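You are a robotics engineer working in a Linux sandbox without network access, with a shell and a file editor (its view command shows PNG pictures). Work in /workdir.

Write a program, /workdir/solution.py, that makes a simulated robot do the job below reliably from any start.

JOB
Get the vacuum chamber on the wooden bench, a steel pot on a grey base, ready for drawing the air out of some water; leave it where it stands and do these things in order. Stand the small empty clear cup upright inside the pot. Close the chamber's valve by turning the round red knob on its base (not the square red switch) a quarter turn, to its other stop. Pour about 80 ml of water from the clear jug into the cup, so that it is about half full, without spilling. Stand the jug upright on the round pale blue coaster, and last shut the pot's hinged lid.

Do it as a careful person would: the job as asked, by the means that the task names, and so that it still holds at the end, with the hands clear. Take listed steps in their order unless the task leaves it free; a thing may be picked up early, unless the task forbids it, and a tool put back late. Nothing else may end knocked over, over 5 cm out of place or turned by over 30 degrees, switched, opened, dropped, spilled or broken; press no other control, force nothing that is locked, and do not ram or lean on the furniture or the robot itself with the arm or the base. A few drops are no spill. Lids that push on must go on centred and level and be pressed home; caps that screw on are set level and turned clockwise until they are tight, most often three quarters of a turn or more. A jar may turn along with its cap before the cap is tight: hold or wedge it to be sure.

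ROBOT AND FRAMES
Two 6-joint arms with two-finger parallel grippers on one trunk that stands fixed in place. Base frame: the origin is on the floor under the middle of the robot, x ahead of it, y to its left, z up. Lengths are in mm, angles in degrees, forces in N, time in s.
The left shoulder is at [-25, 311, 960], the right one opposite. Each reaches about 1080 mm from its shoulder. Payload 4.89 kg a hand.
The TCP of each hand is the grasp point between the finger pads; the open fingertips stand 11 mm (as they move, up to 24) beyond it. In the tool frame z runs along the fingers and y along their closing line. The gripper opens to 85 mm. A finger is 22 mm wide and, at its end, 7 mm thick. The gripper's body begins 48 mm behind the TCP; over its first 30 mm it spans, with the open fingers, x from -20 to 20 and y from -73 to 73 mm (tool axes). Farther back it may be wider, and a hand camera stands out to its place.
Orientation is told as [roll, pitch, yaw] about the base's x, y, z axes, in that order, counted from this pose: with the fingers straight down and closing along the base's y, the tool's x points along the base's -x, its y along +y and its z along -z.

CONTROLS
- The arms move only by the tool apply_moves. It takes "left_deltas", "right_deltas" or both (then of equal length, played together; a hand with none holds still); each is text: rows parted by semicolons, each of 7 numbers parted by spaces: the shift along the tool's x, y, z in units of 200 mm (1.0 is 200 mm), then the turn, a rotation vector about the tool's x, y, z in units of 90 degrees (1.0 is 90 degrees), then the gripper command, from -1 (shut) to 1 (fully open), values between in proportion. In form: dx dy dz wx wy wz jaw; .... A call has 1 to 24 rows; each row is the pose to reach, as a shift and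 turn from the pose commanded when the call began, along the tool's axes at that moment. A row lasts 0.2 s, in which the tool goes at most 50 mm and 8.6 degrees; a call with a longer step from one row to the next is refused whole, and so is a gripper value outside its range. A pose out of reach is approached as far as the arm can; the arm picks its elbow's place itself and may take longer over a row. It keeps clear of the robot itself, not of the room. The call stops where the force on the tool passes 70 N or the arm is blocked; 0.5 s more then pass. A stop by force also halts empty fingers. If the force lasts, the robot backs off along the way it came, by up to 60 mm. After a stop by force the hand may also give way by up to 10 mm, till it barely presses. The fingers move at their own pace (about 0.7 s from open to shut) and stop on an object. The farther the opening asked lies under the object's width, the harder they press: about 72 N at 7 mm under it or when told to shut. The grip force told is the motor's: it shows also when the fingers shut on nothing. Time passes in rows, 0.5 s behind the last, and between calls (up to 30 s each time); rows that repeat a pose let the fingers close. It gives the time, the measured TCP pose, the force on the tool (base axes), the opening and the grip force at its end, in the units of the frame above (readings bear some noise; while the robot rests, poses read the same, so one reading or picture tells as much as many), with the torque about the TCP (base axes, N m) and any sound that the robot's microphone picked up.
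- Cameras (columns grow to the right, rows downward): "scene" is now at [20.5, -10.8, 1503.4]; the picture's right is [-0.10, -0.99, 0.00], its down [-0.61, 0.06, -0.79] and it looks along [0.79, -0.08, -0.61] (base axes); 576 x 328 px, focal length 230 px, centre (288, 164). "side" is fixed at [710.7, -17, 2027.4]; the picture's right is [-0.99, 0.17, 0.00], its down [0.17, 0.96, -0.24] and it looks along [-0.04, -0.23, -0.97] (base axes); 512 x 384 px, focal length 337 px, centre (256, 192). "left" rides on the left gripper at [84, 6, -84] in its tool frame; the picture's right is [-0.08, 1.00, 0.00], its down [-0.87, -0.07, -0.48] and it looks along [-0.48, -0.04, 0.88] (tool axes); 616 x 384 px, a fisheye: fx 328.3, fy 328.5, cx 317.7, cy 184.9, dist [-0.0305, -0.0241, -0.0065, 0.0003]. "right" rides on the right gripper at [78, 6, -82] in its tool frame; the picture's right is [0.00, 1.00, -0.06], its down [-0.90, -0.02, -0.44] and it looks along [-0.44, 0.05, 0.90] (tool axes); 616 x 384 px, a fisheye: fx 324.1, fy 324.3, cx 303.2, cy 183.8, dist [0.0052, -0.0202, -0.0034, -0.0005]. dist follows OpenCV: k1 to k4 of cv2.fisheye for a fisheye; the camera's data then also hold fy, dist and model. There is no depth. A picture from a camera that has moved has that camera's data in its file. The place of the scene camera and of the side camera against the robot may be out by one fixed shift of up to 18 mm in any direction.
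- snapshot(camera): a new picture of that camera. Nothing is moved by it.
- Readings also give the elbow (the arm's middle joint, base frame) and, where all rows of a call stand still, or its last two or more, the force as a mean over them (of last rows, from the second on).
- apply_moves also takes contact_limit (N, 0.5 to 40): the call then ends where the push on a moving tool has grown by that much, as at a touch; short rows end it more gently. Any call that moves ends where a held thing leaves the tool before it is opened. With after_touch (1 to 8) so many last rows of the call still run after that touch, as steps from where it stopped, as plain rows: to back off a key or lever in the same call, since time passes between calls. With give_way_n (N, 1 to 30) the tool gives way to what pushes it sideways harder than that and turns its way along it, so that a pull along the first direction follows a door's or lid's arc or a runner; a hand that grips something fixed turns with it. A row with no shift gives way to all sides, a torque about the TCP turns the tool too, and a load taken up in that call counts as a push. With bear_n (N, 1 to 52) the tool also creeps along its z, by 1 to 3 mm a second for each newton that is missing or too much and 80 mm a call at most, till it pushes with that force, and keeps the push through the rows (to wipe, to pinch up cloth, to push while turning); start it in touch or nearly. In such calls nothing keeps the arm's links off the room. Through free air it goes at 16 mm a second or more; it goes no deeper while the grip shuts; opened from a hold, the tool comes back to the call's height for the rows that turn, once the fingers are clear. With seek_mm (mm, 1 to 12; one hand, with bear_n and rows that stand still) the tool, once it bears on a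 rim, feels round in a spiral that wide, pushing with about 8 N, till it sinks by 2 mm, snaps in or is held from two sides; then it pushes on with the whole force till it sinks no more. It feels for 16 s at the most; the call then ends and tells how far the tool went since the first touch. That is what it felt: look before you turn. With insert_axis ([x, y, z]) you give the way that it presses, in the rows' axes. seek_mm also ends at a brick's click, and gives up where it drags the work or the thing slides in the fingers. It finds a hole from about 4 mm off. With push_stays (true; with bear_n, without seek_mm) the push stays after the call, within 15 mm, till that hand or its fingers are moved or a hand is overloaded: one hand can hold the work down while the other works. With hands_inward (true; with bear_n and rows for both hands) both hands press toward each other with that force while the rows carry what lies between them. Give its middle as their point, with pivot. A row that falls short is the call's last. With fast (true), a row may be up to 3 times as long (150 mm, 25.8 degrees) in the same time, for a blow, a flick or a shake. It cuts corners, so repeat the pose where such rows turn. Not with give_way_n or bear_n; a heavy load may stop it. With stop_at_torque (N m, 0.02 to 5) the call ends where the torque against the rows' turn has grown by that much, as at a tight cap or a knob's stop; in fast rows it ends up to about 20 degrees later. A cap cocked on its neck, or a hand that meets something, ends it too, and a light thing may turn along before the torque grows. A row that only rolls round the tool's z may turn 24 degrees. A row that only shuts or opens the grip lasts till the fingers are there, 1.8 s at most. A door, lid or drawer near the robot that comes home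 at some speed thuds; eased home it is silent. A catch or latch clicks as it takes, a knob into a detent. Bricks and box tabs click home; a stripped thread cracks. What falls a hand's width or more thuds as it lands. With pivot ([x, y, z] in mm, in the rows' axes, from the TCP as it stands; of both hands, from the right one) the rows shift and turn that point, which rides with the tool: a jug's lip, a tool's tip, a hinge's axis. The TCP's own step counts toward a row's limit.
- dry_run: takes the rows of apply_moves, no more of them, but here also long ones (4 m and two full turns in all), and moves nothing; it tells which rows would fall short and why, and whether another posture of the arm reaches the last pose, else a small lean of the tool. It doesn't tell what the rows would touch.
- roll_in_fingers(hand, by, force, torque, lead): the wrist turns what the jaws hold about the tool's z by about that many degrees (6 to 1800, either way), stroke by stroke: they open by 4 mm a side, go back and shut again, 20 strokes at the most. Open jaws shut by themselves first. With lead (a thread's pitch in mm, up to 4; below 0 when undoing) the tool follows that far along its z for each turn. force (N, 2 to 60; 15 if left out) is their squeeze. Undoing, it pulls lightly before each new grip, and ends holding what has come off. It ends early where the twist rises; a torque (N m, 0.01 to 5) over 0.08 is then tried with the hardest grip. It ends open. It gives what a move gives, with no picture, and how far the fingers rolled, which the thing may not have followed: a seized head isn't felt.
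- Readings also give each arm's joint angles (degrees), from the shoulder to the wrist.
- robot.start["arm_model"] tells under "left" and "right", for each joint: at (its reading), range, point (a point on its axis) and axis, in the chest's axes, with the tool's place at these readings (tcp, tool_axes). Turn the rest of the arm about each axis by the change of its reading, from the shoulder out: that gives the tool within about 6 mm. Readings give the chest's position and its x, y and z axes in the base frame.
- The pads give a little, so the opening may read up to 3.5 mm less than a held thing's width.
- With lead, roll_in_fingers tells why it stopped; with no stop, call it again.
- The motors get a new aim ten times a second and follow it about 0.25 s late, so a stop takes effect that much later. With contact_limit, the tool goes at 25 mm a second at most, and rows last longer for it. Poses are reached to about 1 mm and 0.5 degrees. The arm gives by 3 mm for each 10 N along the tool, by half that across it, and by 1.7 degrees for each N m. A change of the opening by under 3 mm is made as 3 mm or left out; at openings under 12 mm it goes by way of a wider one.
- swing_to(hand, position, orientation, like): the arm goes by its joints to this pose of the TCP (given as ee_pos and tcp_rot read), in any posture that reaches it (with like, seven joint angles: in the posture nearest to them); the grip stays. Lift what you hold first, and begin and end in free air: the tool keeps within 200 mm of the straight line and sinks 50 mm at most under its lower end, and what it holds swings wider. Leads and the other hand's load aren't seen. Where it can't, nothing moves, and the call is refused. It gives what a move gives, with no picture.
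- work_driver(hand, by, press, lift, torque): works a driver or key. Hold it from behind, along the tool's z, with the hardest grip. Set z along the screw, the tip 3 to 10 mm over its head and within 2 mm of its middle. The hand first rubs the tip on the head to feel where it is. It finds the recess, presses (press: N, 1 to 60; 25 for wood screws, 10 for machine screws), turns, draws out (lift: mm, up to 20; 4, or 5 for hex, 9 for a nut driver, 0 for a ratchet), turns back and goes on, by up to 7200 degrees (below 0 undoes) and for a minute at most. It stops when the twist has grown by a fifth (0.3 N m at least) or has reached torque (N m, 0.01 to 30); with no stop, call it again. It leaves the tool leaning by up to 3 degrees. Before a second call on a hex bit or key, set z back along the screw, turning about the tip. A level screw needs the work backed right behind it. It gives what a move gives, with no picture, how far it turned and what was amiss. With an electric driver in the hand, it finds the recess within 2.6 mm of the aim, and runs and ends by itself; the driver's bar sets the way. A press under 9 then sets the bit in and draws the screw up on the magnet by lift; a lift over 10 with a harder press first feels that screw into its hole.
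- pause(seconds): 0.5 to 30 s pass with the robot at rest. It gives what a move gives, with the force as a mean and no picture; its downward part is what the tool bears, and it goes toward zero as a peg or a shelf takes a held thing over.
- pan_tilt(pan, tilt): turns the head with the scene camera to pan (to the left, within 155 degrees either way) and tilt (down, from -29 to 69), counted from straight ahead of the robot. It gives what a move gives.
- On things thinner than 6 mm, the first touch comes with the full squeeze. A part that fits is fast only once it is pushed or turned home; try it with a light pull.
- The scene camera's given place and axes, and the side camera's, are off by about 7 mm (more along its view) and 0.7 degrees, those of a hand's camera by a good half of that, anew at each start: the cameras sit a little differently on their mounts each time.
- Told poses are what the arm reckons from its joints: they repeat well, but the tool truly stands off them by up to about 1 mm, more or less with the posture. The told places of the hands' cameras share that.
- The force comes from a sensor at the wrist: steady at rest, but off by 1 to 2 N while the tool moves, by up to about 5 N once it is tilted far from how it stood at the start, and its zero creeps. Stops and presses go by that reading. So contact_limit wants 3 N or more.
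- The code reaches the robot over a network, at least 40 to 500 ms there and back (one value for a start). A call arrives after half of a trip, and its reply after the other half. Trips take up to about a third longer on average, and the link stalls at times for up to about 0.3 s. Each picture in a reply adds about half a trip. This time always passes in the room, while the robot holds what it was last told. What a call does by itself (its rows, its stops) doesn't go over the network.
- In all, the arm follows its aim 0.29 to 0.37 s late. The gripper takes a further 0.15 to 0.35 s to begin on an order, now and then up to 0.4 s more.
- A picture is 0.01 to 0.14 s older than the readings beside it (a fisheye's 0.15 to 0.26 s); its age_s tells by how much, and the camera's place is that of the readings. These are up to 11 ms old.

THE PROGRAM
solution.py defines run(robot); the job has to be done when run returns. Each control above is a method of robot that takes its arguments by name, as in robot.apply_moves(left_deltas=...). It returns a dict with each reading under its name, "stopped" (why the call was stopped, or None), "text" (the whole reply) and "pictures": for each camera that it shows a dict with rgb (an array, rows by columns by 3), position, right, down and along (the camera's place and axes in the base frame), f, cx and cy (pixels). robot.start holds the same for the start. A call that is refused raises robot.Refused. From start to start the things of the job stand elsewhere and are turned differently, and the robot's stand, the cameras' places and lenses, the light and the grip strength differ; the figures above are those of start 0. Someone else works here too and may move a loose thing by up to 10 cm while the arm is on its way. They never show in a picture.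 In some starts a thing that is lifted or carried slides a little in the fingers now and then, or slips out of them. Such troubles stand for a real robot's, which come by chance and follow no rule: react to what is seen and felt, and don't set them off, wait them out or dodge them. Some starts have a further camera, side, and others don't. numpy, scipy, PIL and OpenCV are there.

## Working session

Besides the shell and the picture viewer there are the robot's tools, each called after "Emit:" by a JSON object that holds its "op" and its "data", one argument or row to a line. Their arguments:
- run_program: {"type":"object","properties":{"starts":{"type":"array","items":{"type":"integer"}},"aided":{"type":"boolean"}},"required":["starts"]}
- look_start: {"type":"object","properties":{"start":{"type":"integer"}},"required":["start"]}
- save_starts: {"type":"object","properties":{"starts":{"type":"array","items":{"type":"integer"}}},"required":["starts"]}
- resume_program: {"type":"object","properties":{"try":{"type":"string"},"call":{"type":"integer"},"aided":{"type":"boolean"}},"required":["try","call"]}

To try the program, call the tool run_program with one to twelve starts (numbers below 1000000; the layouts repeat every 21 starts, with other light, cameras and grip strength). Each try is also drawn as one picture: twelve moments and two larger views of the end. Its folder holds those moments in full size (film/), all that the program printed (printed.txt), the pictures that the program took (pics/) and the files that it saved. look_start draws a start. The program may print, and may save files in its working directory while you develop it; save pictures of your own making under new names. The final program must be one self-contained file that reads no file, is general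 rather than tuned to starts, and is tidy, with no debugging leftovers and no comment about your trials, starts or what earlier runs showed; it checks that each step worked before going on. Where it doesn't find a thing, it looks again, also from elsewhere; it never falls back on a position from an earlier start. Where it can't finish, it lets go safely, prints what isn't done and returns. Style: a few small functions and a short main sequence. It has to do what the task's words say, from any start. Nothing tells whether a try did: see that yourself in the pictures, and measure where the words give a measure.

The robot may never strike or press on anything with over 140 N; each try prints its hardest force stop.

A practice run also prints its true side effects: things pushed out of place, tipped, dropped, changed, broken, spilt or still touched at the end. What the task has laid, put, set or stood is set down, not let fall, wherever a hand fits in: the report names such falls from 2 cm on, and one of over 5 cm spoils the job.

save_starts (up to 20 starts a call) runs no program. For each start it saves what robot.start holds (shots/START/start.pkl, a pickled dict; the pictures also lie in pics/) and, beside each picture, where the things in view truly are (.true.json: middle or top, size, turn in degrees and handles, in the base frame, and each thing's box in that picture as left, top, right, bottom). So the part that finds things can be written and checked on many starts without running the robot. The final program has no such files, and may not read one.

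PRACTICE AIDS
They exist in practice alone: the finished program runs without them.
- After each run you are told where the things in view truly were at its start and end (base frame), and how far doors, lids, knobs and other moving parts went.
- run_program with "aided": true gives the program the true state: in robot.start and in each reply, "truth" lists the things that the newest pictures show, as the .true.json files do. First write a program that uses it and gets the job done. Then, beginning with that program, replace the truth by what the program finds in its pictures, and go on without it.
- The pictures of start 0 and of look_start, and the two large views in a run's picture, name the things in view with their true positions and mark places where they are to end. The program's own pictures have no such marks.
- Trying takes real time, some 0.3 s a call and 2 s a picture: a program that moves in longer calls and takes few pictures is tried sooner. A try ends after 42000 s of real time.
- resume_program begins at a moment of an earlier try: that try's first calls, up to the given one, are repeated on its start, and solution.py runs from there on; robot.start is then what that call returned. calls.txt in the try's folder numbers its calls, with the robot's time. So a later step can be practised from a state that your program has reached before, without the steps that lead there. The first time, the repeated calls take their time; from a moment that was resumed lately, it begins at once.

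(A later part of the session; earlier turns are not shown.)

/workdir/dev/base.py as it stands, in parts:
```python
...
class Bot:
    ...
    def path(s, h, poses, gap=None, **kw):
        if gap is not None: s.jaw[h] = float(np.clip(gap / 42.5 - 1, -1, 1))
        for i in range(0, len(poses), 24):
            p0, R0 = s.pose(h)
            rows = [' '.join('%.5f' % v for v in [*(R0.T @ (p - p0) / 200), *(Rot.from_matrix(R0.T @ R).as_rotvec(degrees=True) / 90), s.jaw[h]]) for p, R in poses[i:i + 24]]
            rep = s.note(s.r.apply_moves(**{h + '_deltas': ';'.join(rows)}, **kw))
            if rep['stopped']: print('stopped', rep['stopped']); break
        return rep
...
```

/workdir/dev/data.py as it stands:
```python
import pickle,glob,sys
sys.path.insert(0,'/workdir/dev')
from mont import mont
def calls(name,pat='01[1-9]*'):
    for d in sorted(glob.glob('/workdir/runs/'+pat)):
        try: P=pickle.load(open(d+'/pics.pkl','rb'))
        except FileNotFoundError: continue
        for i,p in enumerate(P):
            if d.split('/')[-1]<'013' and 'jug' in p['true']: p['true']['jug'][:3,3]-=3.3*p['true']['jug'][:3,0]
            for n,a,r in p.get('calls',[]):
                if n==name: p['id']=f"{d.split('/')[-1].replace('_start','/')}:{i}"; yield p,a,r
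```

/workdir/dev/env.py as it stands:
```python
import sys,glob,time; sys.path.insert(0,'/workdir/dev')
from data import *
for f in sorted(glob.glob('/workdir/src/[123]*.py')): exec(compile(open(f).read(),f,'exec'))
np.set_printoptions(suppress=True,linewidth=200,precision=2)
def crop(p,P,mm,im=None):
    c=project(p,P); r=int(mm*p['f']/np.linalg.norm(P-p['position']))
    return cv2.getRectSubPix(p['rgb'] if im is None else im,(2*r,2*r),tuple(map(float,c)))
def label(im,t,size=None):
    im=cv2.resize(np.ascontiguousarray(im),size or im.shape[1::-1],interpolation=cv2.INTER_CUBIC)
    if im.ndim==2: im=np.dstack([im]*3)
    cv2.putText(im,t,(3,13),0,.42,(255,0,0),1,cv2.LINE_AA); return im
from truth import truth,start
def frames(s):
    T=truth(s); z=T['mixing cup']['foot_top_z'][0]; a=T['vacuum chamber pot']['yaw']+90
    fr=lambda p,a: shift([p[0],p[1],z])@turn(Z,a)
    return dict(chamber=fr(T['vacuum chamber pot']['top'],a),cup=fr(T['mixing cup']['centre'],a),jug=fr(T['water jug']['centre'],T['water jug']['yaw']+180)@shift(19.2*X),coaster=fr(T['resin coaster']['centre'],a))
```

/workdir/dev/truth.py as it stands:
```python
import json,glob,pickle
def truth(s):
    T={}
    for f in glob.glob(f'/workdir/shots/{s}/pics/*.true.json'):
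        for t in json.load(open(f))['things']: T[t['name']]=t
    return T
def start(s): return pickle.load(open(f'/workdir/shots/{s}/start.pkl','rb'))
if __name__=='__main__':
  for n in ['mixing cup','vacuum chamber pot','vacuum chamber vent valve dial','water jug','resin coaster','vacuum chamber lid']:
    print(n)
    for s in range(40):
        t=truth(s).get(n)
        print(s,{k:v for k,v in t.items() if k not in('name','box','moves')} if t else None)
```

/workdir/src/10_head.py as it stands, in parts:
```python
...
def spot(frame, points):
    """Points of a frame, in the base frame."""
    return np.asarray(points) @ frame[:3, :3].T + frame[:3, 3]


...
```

View /workdir/runs/018_start14/film.png

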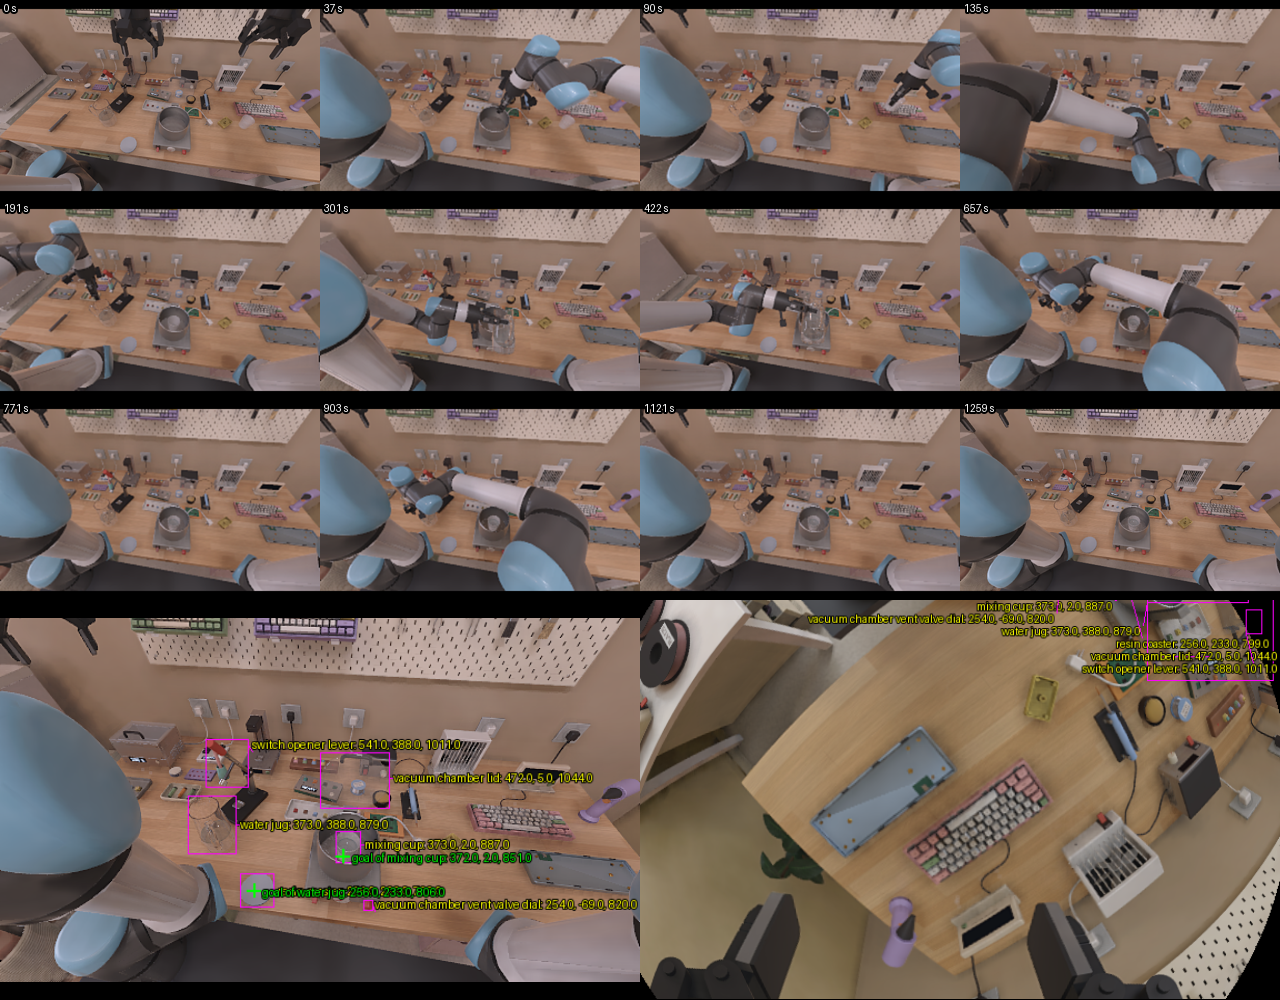

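```bash
cd /workdir && for s in 0 2 14 16 18 29; do echo $s $(stat -c %y runs/018_start$s/log.txt | cut -c12-19) $(grep -o "([0-9]*s)" runs/018_start$s/log.txt | tr -d '(s)' | paste -sd+ | bc); done; grep fill_cup runs/018_start2/log.txt | tail -15 | awk '{printf "%s%s %s; ", $2,$3,$5}'; python3 - <<'EOF'
import sys; sys.path.insert(0,'dev')
from env import *
ims=[]
for s in (0,2,14,16,18,29):
    C=list(calls('water_in_cup',f'018_start{s}'))[-3:]
    ims.append(np.vstack([label(crop(p,spot(a[0],55*Z),75),f'{s}: {r:.0f}',(220,220)) for p,a,r in C]))
cv2.imwrite('dev/a.png',np.hstack(ims)[:,:,::-1])
EOF
```

```text
0 16:50:35
2 14:51:50
14 15:17:45
16 16:53:19
18 14:53:50
29 15:19:45
t=324.1(25s) r; t=324.1(3s) snapshot; t=327.9(24s) r; t=331.6(86s) r; t=334.6(157s) pause; t=337.6(125s) r; t=341.1(9s) r; t=341.1(3s) snapshot; t=344.7(8s) r; t=348.8(85s) r; t=351.9(122s) pause; t=355.0(82s) r; t=358.7(9s) r; t=358.7(3s) snapshot; t=362.3(9s) r; bash: bc: command not found
bash: bc: command not found
bash: bc: command not found
bash: bc: command not found
bash: bc: command not found
bash: bc: command not found
```

View /workdir/dev/a.png

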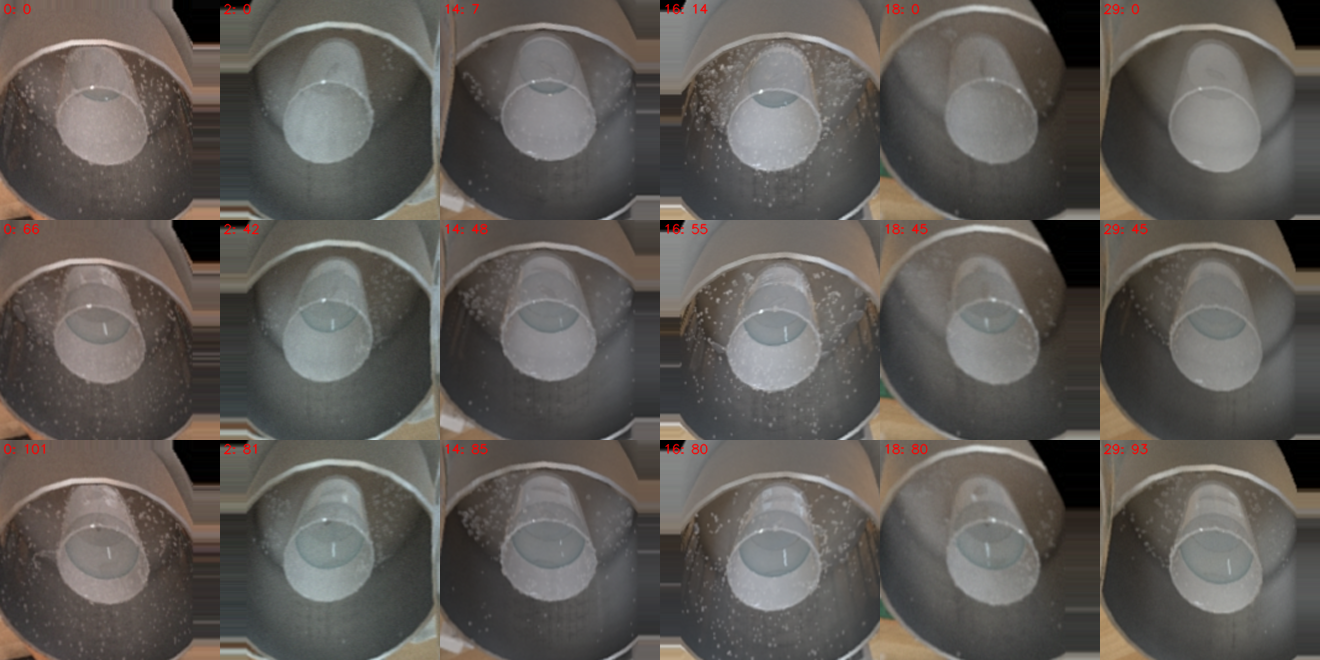

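```bash
cd /workdir && wc -l src/*.py dev/*.py dev/*.sh && cat src/10_head.py src/20_arm.py
```

```text
   121 src/10_head.py
   115 src/20_arm.py
   184 src/30_sight.py
   235 src/40_hand.py
   325 src/50_steps.py
    61 dev/base.py
    14 dev/cal.py
    11 dev/data.py
    20 dev/e1.py
    34 dev/e2.py
    16 dev/e3.py
    42 dev/e4.py
    21 dev/e5.py
    17 dev/e6.py
     9 dev/e7.py
     8 dev/e8.py
     5 dev/e9.py
    16 dev/env.py
    20 dev/ev.py
    23 dev/f3.py
    19 dev/f4.py
     9 dev/f5.py
    37 dev/f6.py
     8 dev/f7.py
     7 dev/f8.py
    53 dev/feas.py
    15 dev/feas2.py
    16 dev/fp.py
    14 dev/h1.py
    20 dev/h2.py
    10 dev/h3.py
    17 dev/h4.py
     8 dev/h5.py
    13 dev/ih.py
    62 dev/log.py
     7 dev/lowlook.py
    64 dev/mock.py
    12 dev/mont.py
     5 dev/nopour.py
    13 dev/rect.py
    20 dev/slip.py
     6 dev/stubs.py
     8 dev/sub.py
    13 dev/truth.py
    11 dev/why.py
    22 dev/x1.py
     3 dev/lg.sh
     2 dev/mk.sh
  1791 total
"""Gets the vacuum chamber ready: cup into the pot, valve shut, water poured, jug on its coaster, lid shut.

Lengths are in mm and angles in degrees. A pose is a 4 x 4 matrix in the base frame. The frame of a thing
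lies on the bench under its axis; its x points to the hinge (chamber) or to the spout (jug).
"""
from dataclasses import dataclass
from functools import partial
from itertools import product
from typing import Callable

import cv2
import numpy as np
from scipy.ndimage import maximum_filter
from scipy.optimize import least_squares
from scipy.spatial.distance import cdist
from scipy.spatial.transform import Rotation

# The things' shapes, each in its own frame.
POT_RADIUS, POT_TOP, POT_FLOOR = 78.0, 153.0, 56.0
KNOB, SWITCH = np.array([-120.0, -68.0, 25.0]), np.array([-122.0, 69.0, 21.0])
HINGE = np.array([90.0, 0.0, 157.0])
LID_EDGE, LID_HANDLE = np.array([-166.0, 0.0, 7.0]), np.array([-145.0, 0.0, 34.0])  # from the hinge, when shut
CUP_TOP, JUG_TOP, COASTER_TOP = 70.0, 168.0, 8.0
LIP = np.array([50.0, 0.0, JUG_TOP])
JUG_BALLS = [(0, 0, 56, 49), (0, 0, 92, 44), (6, 0, 136, 40), (-59, 0, 118, 30), (-56, 0, 72, 22)]

# How they are handled. The full jug would twist in a pinch on its handle, so the fingers go round its body: from
# above to move it, and with one finger through the handle's loop to pour. They only just fit, so they slide on from
# the side. A way in is a list of the TCP's distances from the jug's axis and its heights.
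CUP_GRIP = 59.0
FROM_ABOVE, THROUGH_LOOP = [(30, 200), (30, 150), (0, 150)], [(80, 147), (42, 133), (1, 118)]
LIP_SHORT = 8.0
BESIDE = np.array([20.0, 220.0, 0.0])  # where the jug begins to tilt, in the chamber's frame
JUG_STANDS = list(product((20, -80), (210, 310, 410), [0]))  # where it may be moved to get it to hand
USUAL_BENCH = 800.0  # only aims the first close look, which measures the height
FAR, NEAR = 250, 130  # how far round its aim a first look and a closer one search
SEARCH_PLACES = [(-30, 320), (-30, 200), (-30, 520), (120, 320), (-30, -320), (-30, 720), (-30, -560)]

# The right arm; the left one is its mirror image.
SHOULDER = np.array([60.0, -420.0, 960.0])
UPPER_ARM, FOREARM, WRIST_ASIDE, WRIST_LINK, TOOL_LENGTH = 425.0, 392.0, 134.0, 100.0, 242.0
JOINT_MIN, JOINT_MAX = np.array([-165, -80, 8, -60, 8, -172]), np.array([165, 105, 155, 268, 153, 172])

OPEN = 85.0
REST_JOINTS = np.array([-40.0, -16.0, 73.0, 57.0, 90.0, 0.0])
CAMERA, SIGHT = np.array([81.0, 6.0, -83.0]), np.array([-0.375, 0.0, 0.927])  # in the tool frame
PEEK = np.array([-32.0, 182.0, 215.0])  # from the camera past the held jug
HEAD_BALL = np.array([-10.0, 0.0, 1500.0, 110.0])

WANTED_ML, ML_PER_DEGREE, CARRY_TILT, LAST_TILT = 80.0, 17.0, 45.0, 78.0

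X, Y, Z = np.eye(3)
COMPASS = range(-180, 180, 15)
NO_BALLS = np.zeros((0, 4))
CHANCE = np.random.default_rng(0)


class Failed(Exception):
    """A step can't be finished."""


# ---------------------------------------------------------------- geometry

def unit(v):
    return v / np.linalg.norm(v, axis=-1, keepdims=True)


def shift(v):
    pose = np.eye(4)
    pose[:3, 3] = v
    return pose


def turn(axis, angle):
    pose = np.eye(4)
    pose[:3, :3] = cv2.Rodrigues(axis * np.radians(angle))[0]
    return pose


def spot(frame, points):
    """Points of a frame, in the base frame."""
    return np.asarray(points) @ frame[:3, :3].T + frame[:3, 3]


def bearing(v):
    return np.degrees(np.arctan2(v[1], v[0]))


def wrapped(angle):
    return (angle + 180) % 360 - 180


def pointing(heading, lean):
    """The tool with its fingers leaning from straight down toward the heading, its camera behind them."""
    return turn(Z, heading) @ turn(Y, 180 - lean)


def between(a, b):
    return np.linalg.norm(a[..., :3, 3] - b[..., :3, 3], axis=-1)


def circle(radius, height, count=72):
    angle = np.linspace(0, 2 * np.pi, count, endpoint=False)
    return np.c_[radius * np.cos(angle), radius * np.sin(angle), np.full(count, height)]


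def stepped(poses, stride, swivel):
    """The way through the poses, in even steps of at most stride (mm) and swivel (degrees)."""
    poses = np.array(poses)
    shifts = np.diff(poses[:, :3, 3], axis=0)
    turns = Rotation.from_matrix(poses[1:, :3, :3] @ poses[:-1, :3, :3].transpose(0, 2, 1)).as_rotvec()
    cost = np.maximum(np.linalg.norm(shifts, axis=1) / stride, np.linalg.norm(turns, axis=1) / np.radians(swivel))
    total = np.r_[0, np.cumsum(cost + 1e-6)]
    at = np.interp(np.linspace(0, total[-1], int(np.ceil(total[-1])) + 1)[1:], total, np.arange(len(poses)))
    leg = np.minimum(at.astype(int), len(shifts) - 1)
    part, steps = (at - leg)[:, None], poses[leg]
    steps[:, :3, 3] += shifts[leg] * part
    steps[:, :3, :3] = Rotation.from_rotvec(turns[leg] * part).as_matrix() @ steps[:, :3, :3]
    return steps


# ---------------------------------------------------------------- reach and clearance

def joints_for(side, poses):
    """The joint angles that reach the poses with the elbow up. Out of reach, the elbow comes out straight."""
    tool_x, tool_z, tcp = (poses[:, :3, k] * [1, side, 1] for k in (0, 2, 3))
    wrist = tcp - TOOL_LENGTH * tool_z - SHOULDER
    far = np.maximum(np.hypot(wrist[:, 0], wrist[:, 1]), WRIST_ASIDE)
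    pan = np.arctan2(wrist[:, 1], wrist[:, 0]) - np.arcsin(WRIST_ASIDE / far)
    ahead = np.c_[np.cos(pan), np.sin(pan), 0 * pan]
    aside = np.cross(Z, ahead)
    link = unit(np.cross(tool_z, aside))
    out, up = ((wrist - WRIST_LINK * link) * ahead).sum(1), (wrist - WRIST_LINK * link)[:, 2]
    elbow = np.arccos(np.clip((out ** 2 + up ** 2 - UPPER_ARM ** 2 - FOREARM ** 2) / (2 * UPPER_ARM * FOREARM), -1, 1))
    lift = np.arctan2(out, up) - np.arctan2(FOREARM * np.sin(elbow), UPPER_ARM + FOREARM * np.cos(elbow))
    pitch = np.arctan2(link[:, 2], (link * ahead).sum(1))
    bend = np.arccos((tool_z * aside).sum(1))
    roll = np.arctan2((np.cross(tool_x, link) * tool_z).sum(1), -(tool_x * link).sum(1))
    return np.degrees(np.c_[pan, lift, elbow, lift + elbow + pitch, bend, roll])


def arm_at(side, joints):
    """The tool's poses at these joint angles, and the middles of balls that cover the arm up to the wrist."""
    pan, lift, elbow, nod, bend, roll = np.radians(joints).T
    ahead = np.c_[np.cos(pan), np.sin(pan), 0 * pan]
    aside = np.cross(Z, ahead)
    upper, fore = (np.sin(a)[:, None] * ahead + np.cos(a)[:, None] * Z for a in (lift, lift + elbow))
    wrist = Rotation.from_euler('ZYX', np.c_[pan, lift + elbow - nod, np.pi / 2 - bend])
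    axes = (wrist * Rotation.from_rotvec(-roll[:, None] * Z)).as_matrix() * [-1, 1, -1]
    knee = SHOULDER + UPPER_ARM * upper
    corner = knee + FOREARM * fore + WRIST_ASIDE * aside
    middle = corner + WRIST_LINK * wrist.apply(X)
    balls = [SHOULDER + WRIST_ASIDE * aside + k * upper for k in np.linspace(0, UPPER_ARM, 7)]
    balls += [knee + k * fore for k in np.linspace(0, FOREARM, 7)]
    balls += [corner - 65 * aside, corner - 15 * wrist.apply(X), (corner + middle) / 2, middle - 15 * axes[:, :, 2]]
    poses = np.tile(np.eye(4), (len(pan), 1, 1))
    poses[:, :3, :3], poses[:, :3, 3] = axes, middle + TOOL_LENGTH * axes[:, :, 2]
    mirror = np.diag([1, side, 1, 1])
    return mirror @ poses @ mirror, np.stack(balls, 1) * [1, side, 1]


def hand_balls(gap):
    """Balls (x, y, z, radius) in the tool frame that cover the gripper and its camera."""
    links = [(gap / 2 + 4, 6, 8), (gap / 2 + 4, -12, 11), (gap / 2 + 18, -36, 15), (gap / 4 + 32, -66, 21)]
    fingers = [(0, way * y, z, radius) for way in (-1, 1) for y, z, radius in links]
    body = [(0, 0, -64, 22)] + [(0, 0, z, 40) for z in (-110, -145, -180, -215)]
    return np.array(fingers + body + [(90, 6, -97, 24), (60, 3, -112, 12), (-48, 0, -120, 28)], float)


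def moved_balls(frame, balls):
    return np.c_[spot(frame, balls[:, :3]), balls[:, 3]]


def robot_balls(side, joints, gap, load=NO_BALLS):
    """For each set of joint angles, balls that cover the arm, the hand and its load."""
    poses, arm = arm_at(side, joints)
    riding = np.r_[hand_balls(gap), load]
    return np.concatenate([np.insert(arm, 3, 55, axis=2), [moved_balls(pose, riding) for pose in poses]], axis=1)


def block(frame, top, length=0.0, width=0.0, radius=0.0, hollow=False):
    """An upright block with rounded corners, as a function that gives points' distances from it."""
    def distance(points):
        local = (points - frame[:3, 3]) @ frame[:3, :3]
        over = np.abs(local[..., :2]) - [length / 2, width / 2]
        flat = np.linalg.norm(np.maximum(over, 0), axis=-1) + np.minimum(over.max(-1), 0) - radius
        flat, high = np.abs(flat) - 2 if hollow else flat, local[..., 2] - top
        return np.hypot(np.maximum(flat, 0), np.maximum(high, 0)) + np.minimum(np.maximum(flat, high), 0)
    return distance


def cluster(balls):
    """A set of balls, as a function that gives points' distances from it."""
    balls = balls.reshape(-1, 4)
    return lambda points: (cdist(points.reshape(-1, 3), balls[:, :3]) - balls[:, 3]).min(1).reshape(points.shape[:-1])


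def strain(side, way, obstacles, gap, load=NO_BALLS, slack=0):
    """Grows as the way nears the joints' limits and the obstacles; infinite where it passes them."""
    joints = joints_for(side, np.r_[way[:1], stepped([way[0], *way], 30, 15)])
    margins = np.minimum(joints - JOINT_MIN, JOINT_MAX - joints).min(0)
    if margins.min() < -slack or np.abs(np.diff(joints, axis=0)).max() > 90:
        return np.inf
    balls = robot_balls(side, joints, gap, load)
    from_forearm = np.linalg.norm(balls[:, 18:, None, :3] - balls[:, None, 9:14, :3], axis=-1) - balls[:, 18:, 3:] - 40
    margins = np.r_[margins, from_forearm.min(), [(distance(balls[..., :3]) - balls[..., 3]).min() for distance in obstacles]]
    return np.exp(-margins / 10).sum() if margins.min() > -slack else np.inf


def ranked(cost, *choices):
    """The combinations of the choices that can be done, the cheapest first. Near ties fall anew at each try."""
    costs = {option: cost(*option) + CHANCE.uniform(0, 0.1) for option in product(*choices)}
    return sorted((option for option in costs if costs[option] < np.inf), key=costs.get)


def first(options, what):
    for option in options:
        return option
    raise Failed(f'no way to {what}')


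def routes(side, start, goal, obstacles, gap, slack=0):
    """Ways from pose to pose by the joints, with the arm drawn up or aside at either end. The easiest come first."""
    ends = joints_for(side, np.array([start, goal]))
    drawn_up = (REST_JOINTS - ends)[:, 1:3] @ [[0, 1, 0, 1, 0, 0], [0, 0, 1, 1, 0, 0]]

    def way(*detours):
        stops = [end + share * up - [aside, 0, 0, 0, 0, 0] for end, up, (share, aside) in zip(ends, drawn_up, detours)]
        stops = [ends[0], *stops, ends[1]]
        return arm_at(side, np.concatenate([np.linspace(a, b, 12) for a, b in zip(stops, stops[1:])]))[0]

    def cost(*detours):
        return strain(side, way(*detours), obstacles, gap, slack=slack) + np.sum(detours, axis=0) @ [0.01, 0.0005]

    detours = [(0, 0), (0.2, 0), (0.45, 0), (0.7, 0), (1, 0), (0, 20), (0.3, 20)]
    return (way(*option) for option in ranked(cost, detours, detours))
```

```bash
cd /workdir && cat src/40_hand.py
```

```text
# ---------------------------------------------------------------- the robot at the bench

@dataclass(eq=False)
class Thing:
    """A loose thing: how to see it, on which side of the chamber to look first, its shape, and how to handle it."""
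    name: str
    find: Callable
    side: int
    top: float
    balls: np.ndarray
    weight: float = 0.0
    grip_gap: float = 0.0
    release_gap: float = OPEN
    way_out: tuple = ()
    pace: dict = None
    frame: np.ndarray = None


class Hand:
    """One arm, with its gripper and its camera. While it has a load, grip is the tool's pose in the load's frame."""

    def __init__(self, robot, name, side):
        self.robot, self.name, self.side, self.reply = robot, name, side, robot.start
        self.gap, self.camera_error = OPEN, np.zeros(3)
        self.load, self.grip, self.way_back = None, None, []
        self.rest = arm_at(side, [REST_JOINTS])[0][0]
        self.at_rest = cluster(robot_balls(side, [REST_JOINTS], self.gap))

    def reading(self, key):
        return np.array(self.reply[f'{self.name}_{key}'])

    @property
    def pose(self):
        pose = shift(self.reading('ee_pos'))
        pose[:3, :3] = Rotation.from_euler('xyz', self.reading('tcp_rot'), degrees=True).as_matrix() * [-1, 1, -1]
        return pose

    def joints(self, *poses):
        return joints_for(self.side, np.array(poses))

    def effort(self, goal):
        """The largest turn that a joint has to make to reach the goal."""
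        return np.abs(np.diff(self.joints(self.pose, goal), axis=0)).max()

    def move(self, *way, stride=44, swivel=7.5, **limits):
        """Goes through the poses. Tells whether one of the limits ended the move; any other stop is a failure."""
        steps = stepped([self.pose, *way], stride, swivel)
        for part in np.array_split(steps, -(-len(steps) // 20)):
            rows = np.linalg.inv(self.pose) @ part
            rows = np.c_[rows[:, :3, 3] / 200, Rotation.from_matrix(rows[:, :3, :3]).as_rotvec(degrees=True) / 90]
            text = ';'.join(' '.join(f'{value:.5f}' for value in [*row, self.gap / 42.5 - 1]) for row in rows)
            self.reply = self.robot.apply_moves(**{f'{self.name}_deltas': text}, **limits)
            stopped = self.reply['stopped']
            if stopped and limits and 'left the tool' not in stopped:
                return True
            if stopped or between(self.pose, part[-1]) > 25:
                raise Failed(stopped or f'the {self.name} hand fell short of its aim')
        return False

    def set_gap(self, gap):
        self.gap = gap
        self.move(self.pose)

    def holds(self):
        return self.reading('grasp_force') > 8 and self.reading('finger_gap') > max(self.gap + 1, 8)

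    def picture(self):
        picture = self.robot.snapshot(camera=self.name)['pictures'][self.name]
        return {**picture, 'position': picture['position'] - self.pose[:3, :3] @ self.camera_error}

    def approach(self, thing, way_in):
        """Goes in with a look before each leg. Backs out again if the thing is no longer where it was."""
        way_out = []
        for pose in way_in[1:]:
            way_out.insert(0, self.pose)
            seen = thing.find(self.picture(), thing.frame, 0)
            if seen is None or between(seen, thing.frame) > 8:
                break
            thing.frame = seen
            if self.move(seen @ pose, stride=5, swivel=4, contact_limit=6) and between(self.pose, seen @ pose) > 5:
                break
        else:
            return True
        self.move(*way_out, stride=15)
        return False

    def grasp(self, thing):
        self.set_gap(thing.grip_gap)
        self.load, self.grip, self.way_back = thing, np.linalg.inv(thing.frame) @ self.pose, [thing.frame]
        if not self.holds():
            raise Failed(f'the fingers missed the {thing.name}')

    def check_load(self):
        if not self.holds():
            raise Failed(f'the {self.load.name} has left the fingers')

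    def carry(self, frames):
        """Leads the load gently through the frames, and notes the way back."""
        caught = self.move(*frames @ self.grip, **self.load.pace)
        self.way_back[:0] = frames[:between(frames @ self.grip, self.pose).argmin() + 1][::-1]
        self.load.frame = self.pose @ np.linalg.inv(self.grip)
        self.check_load()
        if caught:
            raise Failed(f'the {self.load.name} caught on something')

    def set_down(self):
        """Lowers the load until it is borne, and lets go of it."""
        if not self.move(shift(-34 * Z) @ self.pose, stride=1.6, contact_limit=self.load.weight + 5):
            raise Failed(f'nothing bears the {self.load.name} where it should stand')
        self.release()

    def release(self):
        load, self.load = self.load, None
        load.frame = self.pose @ np.linalg.inv(self.grip)
        self.set_gap(load.release_gap)
        if load.way_out:
            self.move(*[shift(-down * Z) @ self.pose @ shift(-back * Z) for down, back in load.way_out], stride=4)


class Bench:
    """The robot and what it knows of the things in front of it."""

    def __init__(self, robot):
        self.robot, self.hands = robot, [Hand(robot, 'left', -1), Hand(robot, 'right', 1)]
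        self.chamber, self.knob_turned, self.tilt, self.filled = None, 0, CARRY_TILT + 3, False
        self.cup = Thing('cup', find_cup, -1, CUP_TOP, np.array([[0, 0, 42, 34.0]]),
                         grip_gap=60, release_gap=71, pace=dict(stride=15, swivel=5.5))
        self.jug = Thing('jug', find_jug, 1, JUG_TOP, np.r_[np.c_[circle(33, 21, 8), [15] * 8], JUG_BALLS], weight=8,
                         way_out=((3, 0), (3, 60)), pace=dict(stride=5, swivel=2.6, contact_limit=18))
        self.coaster = Thing('coaster', find_coaster, 1, COASTER_TOP, np.array([[0, 0, 0, COASTER_TOP]]))

    def other(self, hand):
        return self.hands[hand is self.hands[0]]

    def obstacles(self, hand, but=None):
        """What the hand has to keep clear of while the other one rests. It stays high over the bench's back part."""
        def at(x, y=0):
            return self.chamber @ shift([x, y, 0])

        things = [thing for thing in (self.cup, self.jug, self.coaster) if thing.frame is not None]
        back = max([110] + [(np.linalg.inv(at(0)) @ thing.frame)[0, 3] + 85 for thing in things if thing.side > 0])
        robot = [block(shift(-40 * X), 1600, radius=35), cluster(HEAD_BALL), self.other(hand).at_rest]
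        room = [block(at(0), 0, 9000, 9000), block(at(960), 2000, 1000, 9000), block(at(800), 250, 1000, 9000),
                block(at(back + 500, 700), 280, 1000, 1000)]
        chamber = [block(at(-5), 50, 210, 200), block(at(0), POT_TOP, radius=POT_RADIUS, hollow=True)]
        if but != 'lid':
            chamber += [block(at(102), 305, 26, 176), block(at(102), 335, 26, 110)]
        return robot + room + chamber + [cluster(moved_balls(t.frame, t.balls)) for t in things if t is not but]

    def travel(self, hand, goal, alone=True):
        """Brings an empty hand to the goal by its joints, drawing the arm in and up as far as is needed."""
        other = self.other(hand)
        if alone and between(other.pose, other.rest) > 10:
            self.travel(other, other.rest, alone=False)
        obstacles = self.obstacles(hand) + [cluster(robot_balls(other.side, other.joints(other.pose), other.gap))]
        hand.move(*first(routes(hand.side, hand.pose, goal, obstacles, hand.gap, slack=20), 'get there'))

    def views(self, hands, point, distances, slants, headings=COMPASS, rolls=range(-180, 180, 45), busy=()):
        """Hands and poses that see the point freely, from a direction within the slants. The easiest come first."""
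        def pose(distance, heading, lean, roll):
            return shift(point) @ pointing(heading, lean) @ turn(Z, roll) @ shift(-CAMERA - distance * SIGHT)

        def cost(hand, distance, *angles):
            goal = pose(distance, *angles)
            slant = np.degrees(np.arccos(-goal[2, :3] @ SIGHT))
            if not slants[0] <= slant <= slants[1]:
                return np.inf
            line_of_sight = np.array([[*CAMERA + far * SIGHT, far / 7] for far in range(40, distance - 85, 25)])
            return (strain(hand.side, [goal], obstacles[hand], OPEN, line_of_sight)
                    + hand.effort(goal) / 500 + distance / 300 + slant / 100)

        obstacles = {hand: [*self.obstacles(hand), *busy] for hand in hands}
        return [(hand, pose(*rest)) for hand, *rest in ranked(cost, hands, distances, headings, (0, 15, 30, 45), rolls)]

    def look(self, hand, pose):
        hand.gap = OPEN
        self.travel(hand, pose)
        return hand.picture()

    def sight(self, thing, frame, reach, tries=3, slant=42):
        """Looks for the thing round the frame, from one side after another until it is seen. Gives its frame or None."""
        views = self.views(self.hands, spot(frame, thing.top * Z), [350] if reach > NEAR else [210, 290], (0, slant))
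        if not views:
            return None
        while (seen := thing.find(self.look(*views[0]), frame, reach)) is None:
            views = [view for view in views if between(view[1] @ shift(CAMERA), views[0][1] @ shift(CAMERA)) > 70]
            if not views or not (tries := tries - 1):
                return None
        thing.frame = seen
        return seen

    def locate(self, thing):
        """Finds a loose thing on the bench: where it was last seen, else anywhere along it."""
        places = [self.chamber @ shift([x, thing.side * y, 0]) for x, y in SEARCH_PLACES]
        if thing.frame is not None:
            places.insert(0, shift([*thing.frame[:2, 3], self.chamber[2, 3]]) @ turn(Z, bearing(thing.frame[:, 0])))
        for place in places:
            if self.sight(thing, place, FAR, tries=1) is not None and self.sight(thing, thing.frame, NEAR) is not None:
                return
        raise Failed(f'the {thing.name} is nowhere to be seen standing upright')

    def take(self, thing, plan):
        """Grips the thing. plan gives a hand and its way in, and perhaps more; all that is passed on."""
        for _ in range(4):
            hand, way_in, *rest = plan()
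            hand.gap = OPEN
            self.travel(hand, thing.frame @ way_in[0])
            if hand.approach(thing, way_in):
                hand.grasp(thing)
                return hand, way_in, *rest
            self.locate(thing)
        raise Failed(f'the {thing.name} does not stay where it is seen')

    def put_back(self, hand):
        """Sets a load down where it is if it all but stands on the bench, else where it was taken."""
        if (hand.pose @ np.linalg.inv(hand.grip))[2, 3] > self.chamber[2, 3] + 14:
            hand.carry(np.array([*hand.way_back[:-1], shift(14 * Z) @ hand.way_back[-1]]))
        hand.set_down()

    def clear_hands(self):
        """Puts back whatever is held, backs off and brings both arms to rest."""
        for hand in sorted(self.hands, key=Hand.holds) if self.chamber is not None else []:
            if hand.load and hand.holds():
                self.put_back(hand)
            elif hand.load:
                hand.release()
            elif hand.holds():
                hand.set_gap(30)
            if between(hand.pose, hand.rest) > 10:
                backed = shift(40 * Z) @ hand.pose @ shift(-50 * Z)
                if strain(hand.side, [hand.pose, backed], [], hand.gap, slack=5) < np.inf:
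                    hand.move(backed, stride=20)
                self.travel(hand, hand.rest, alone=False)
```

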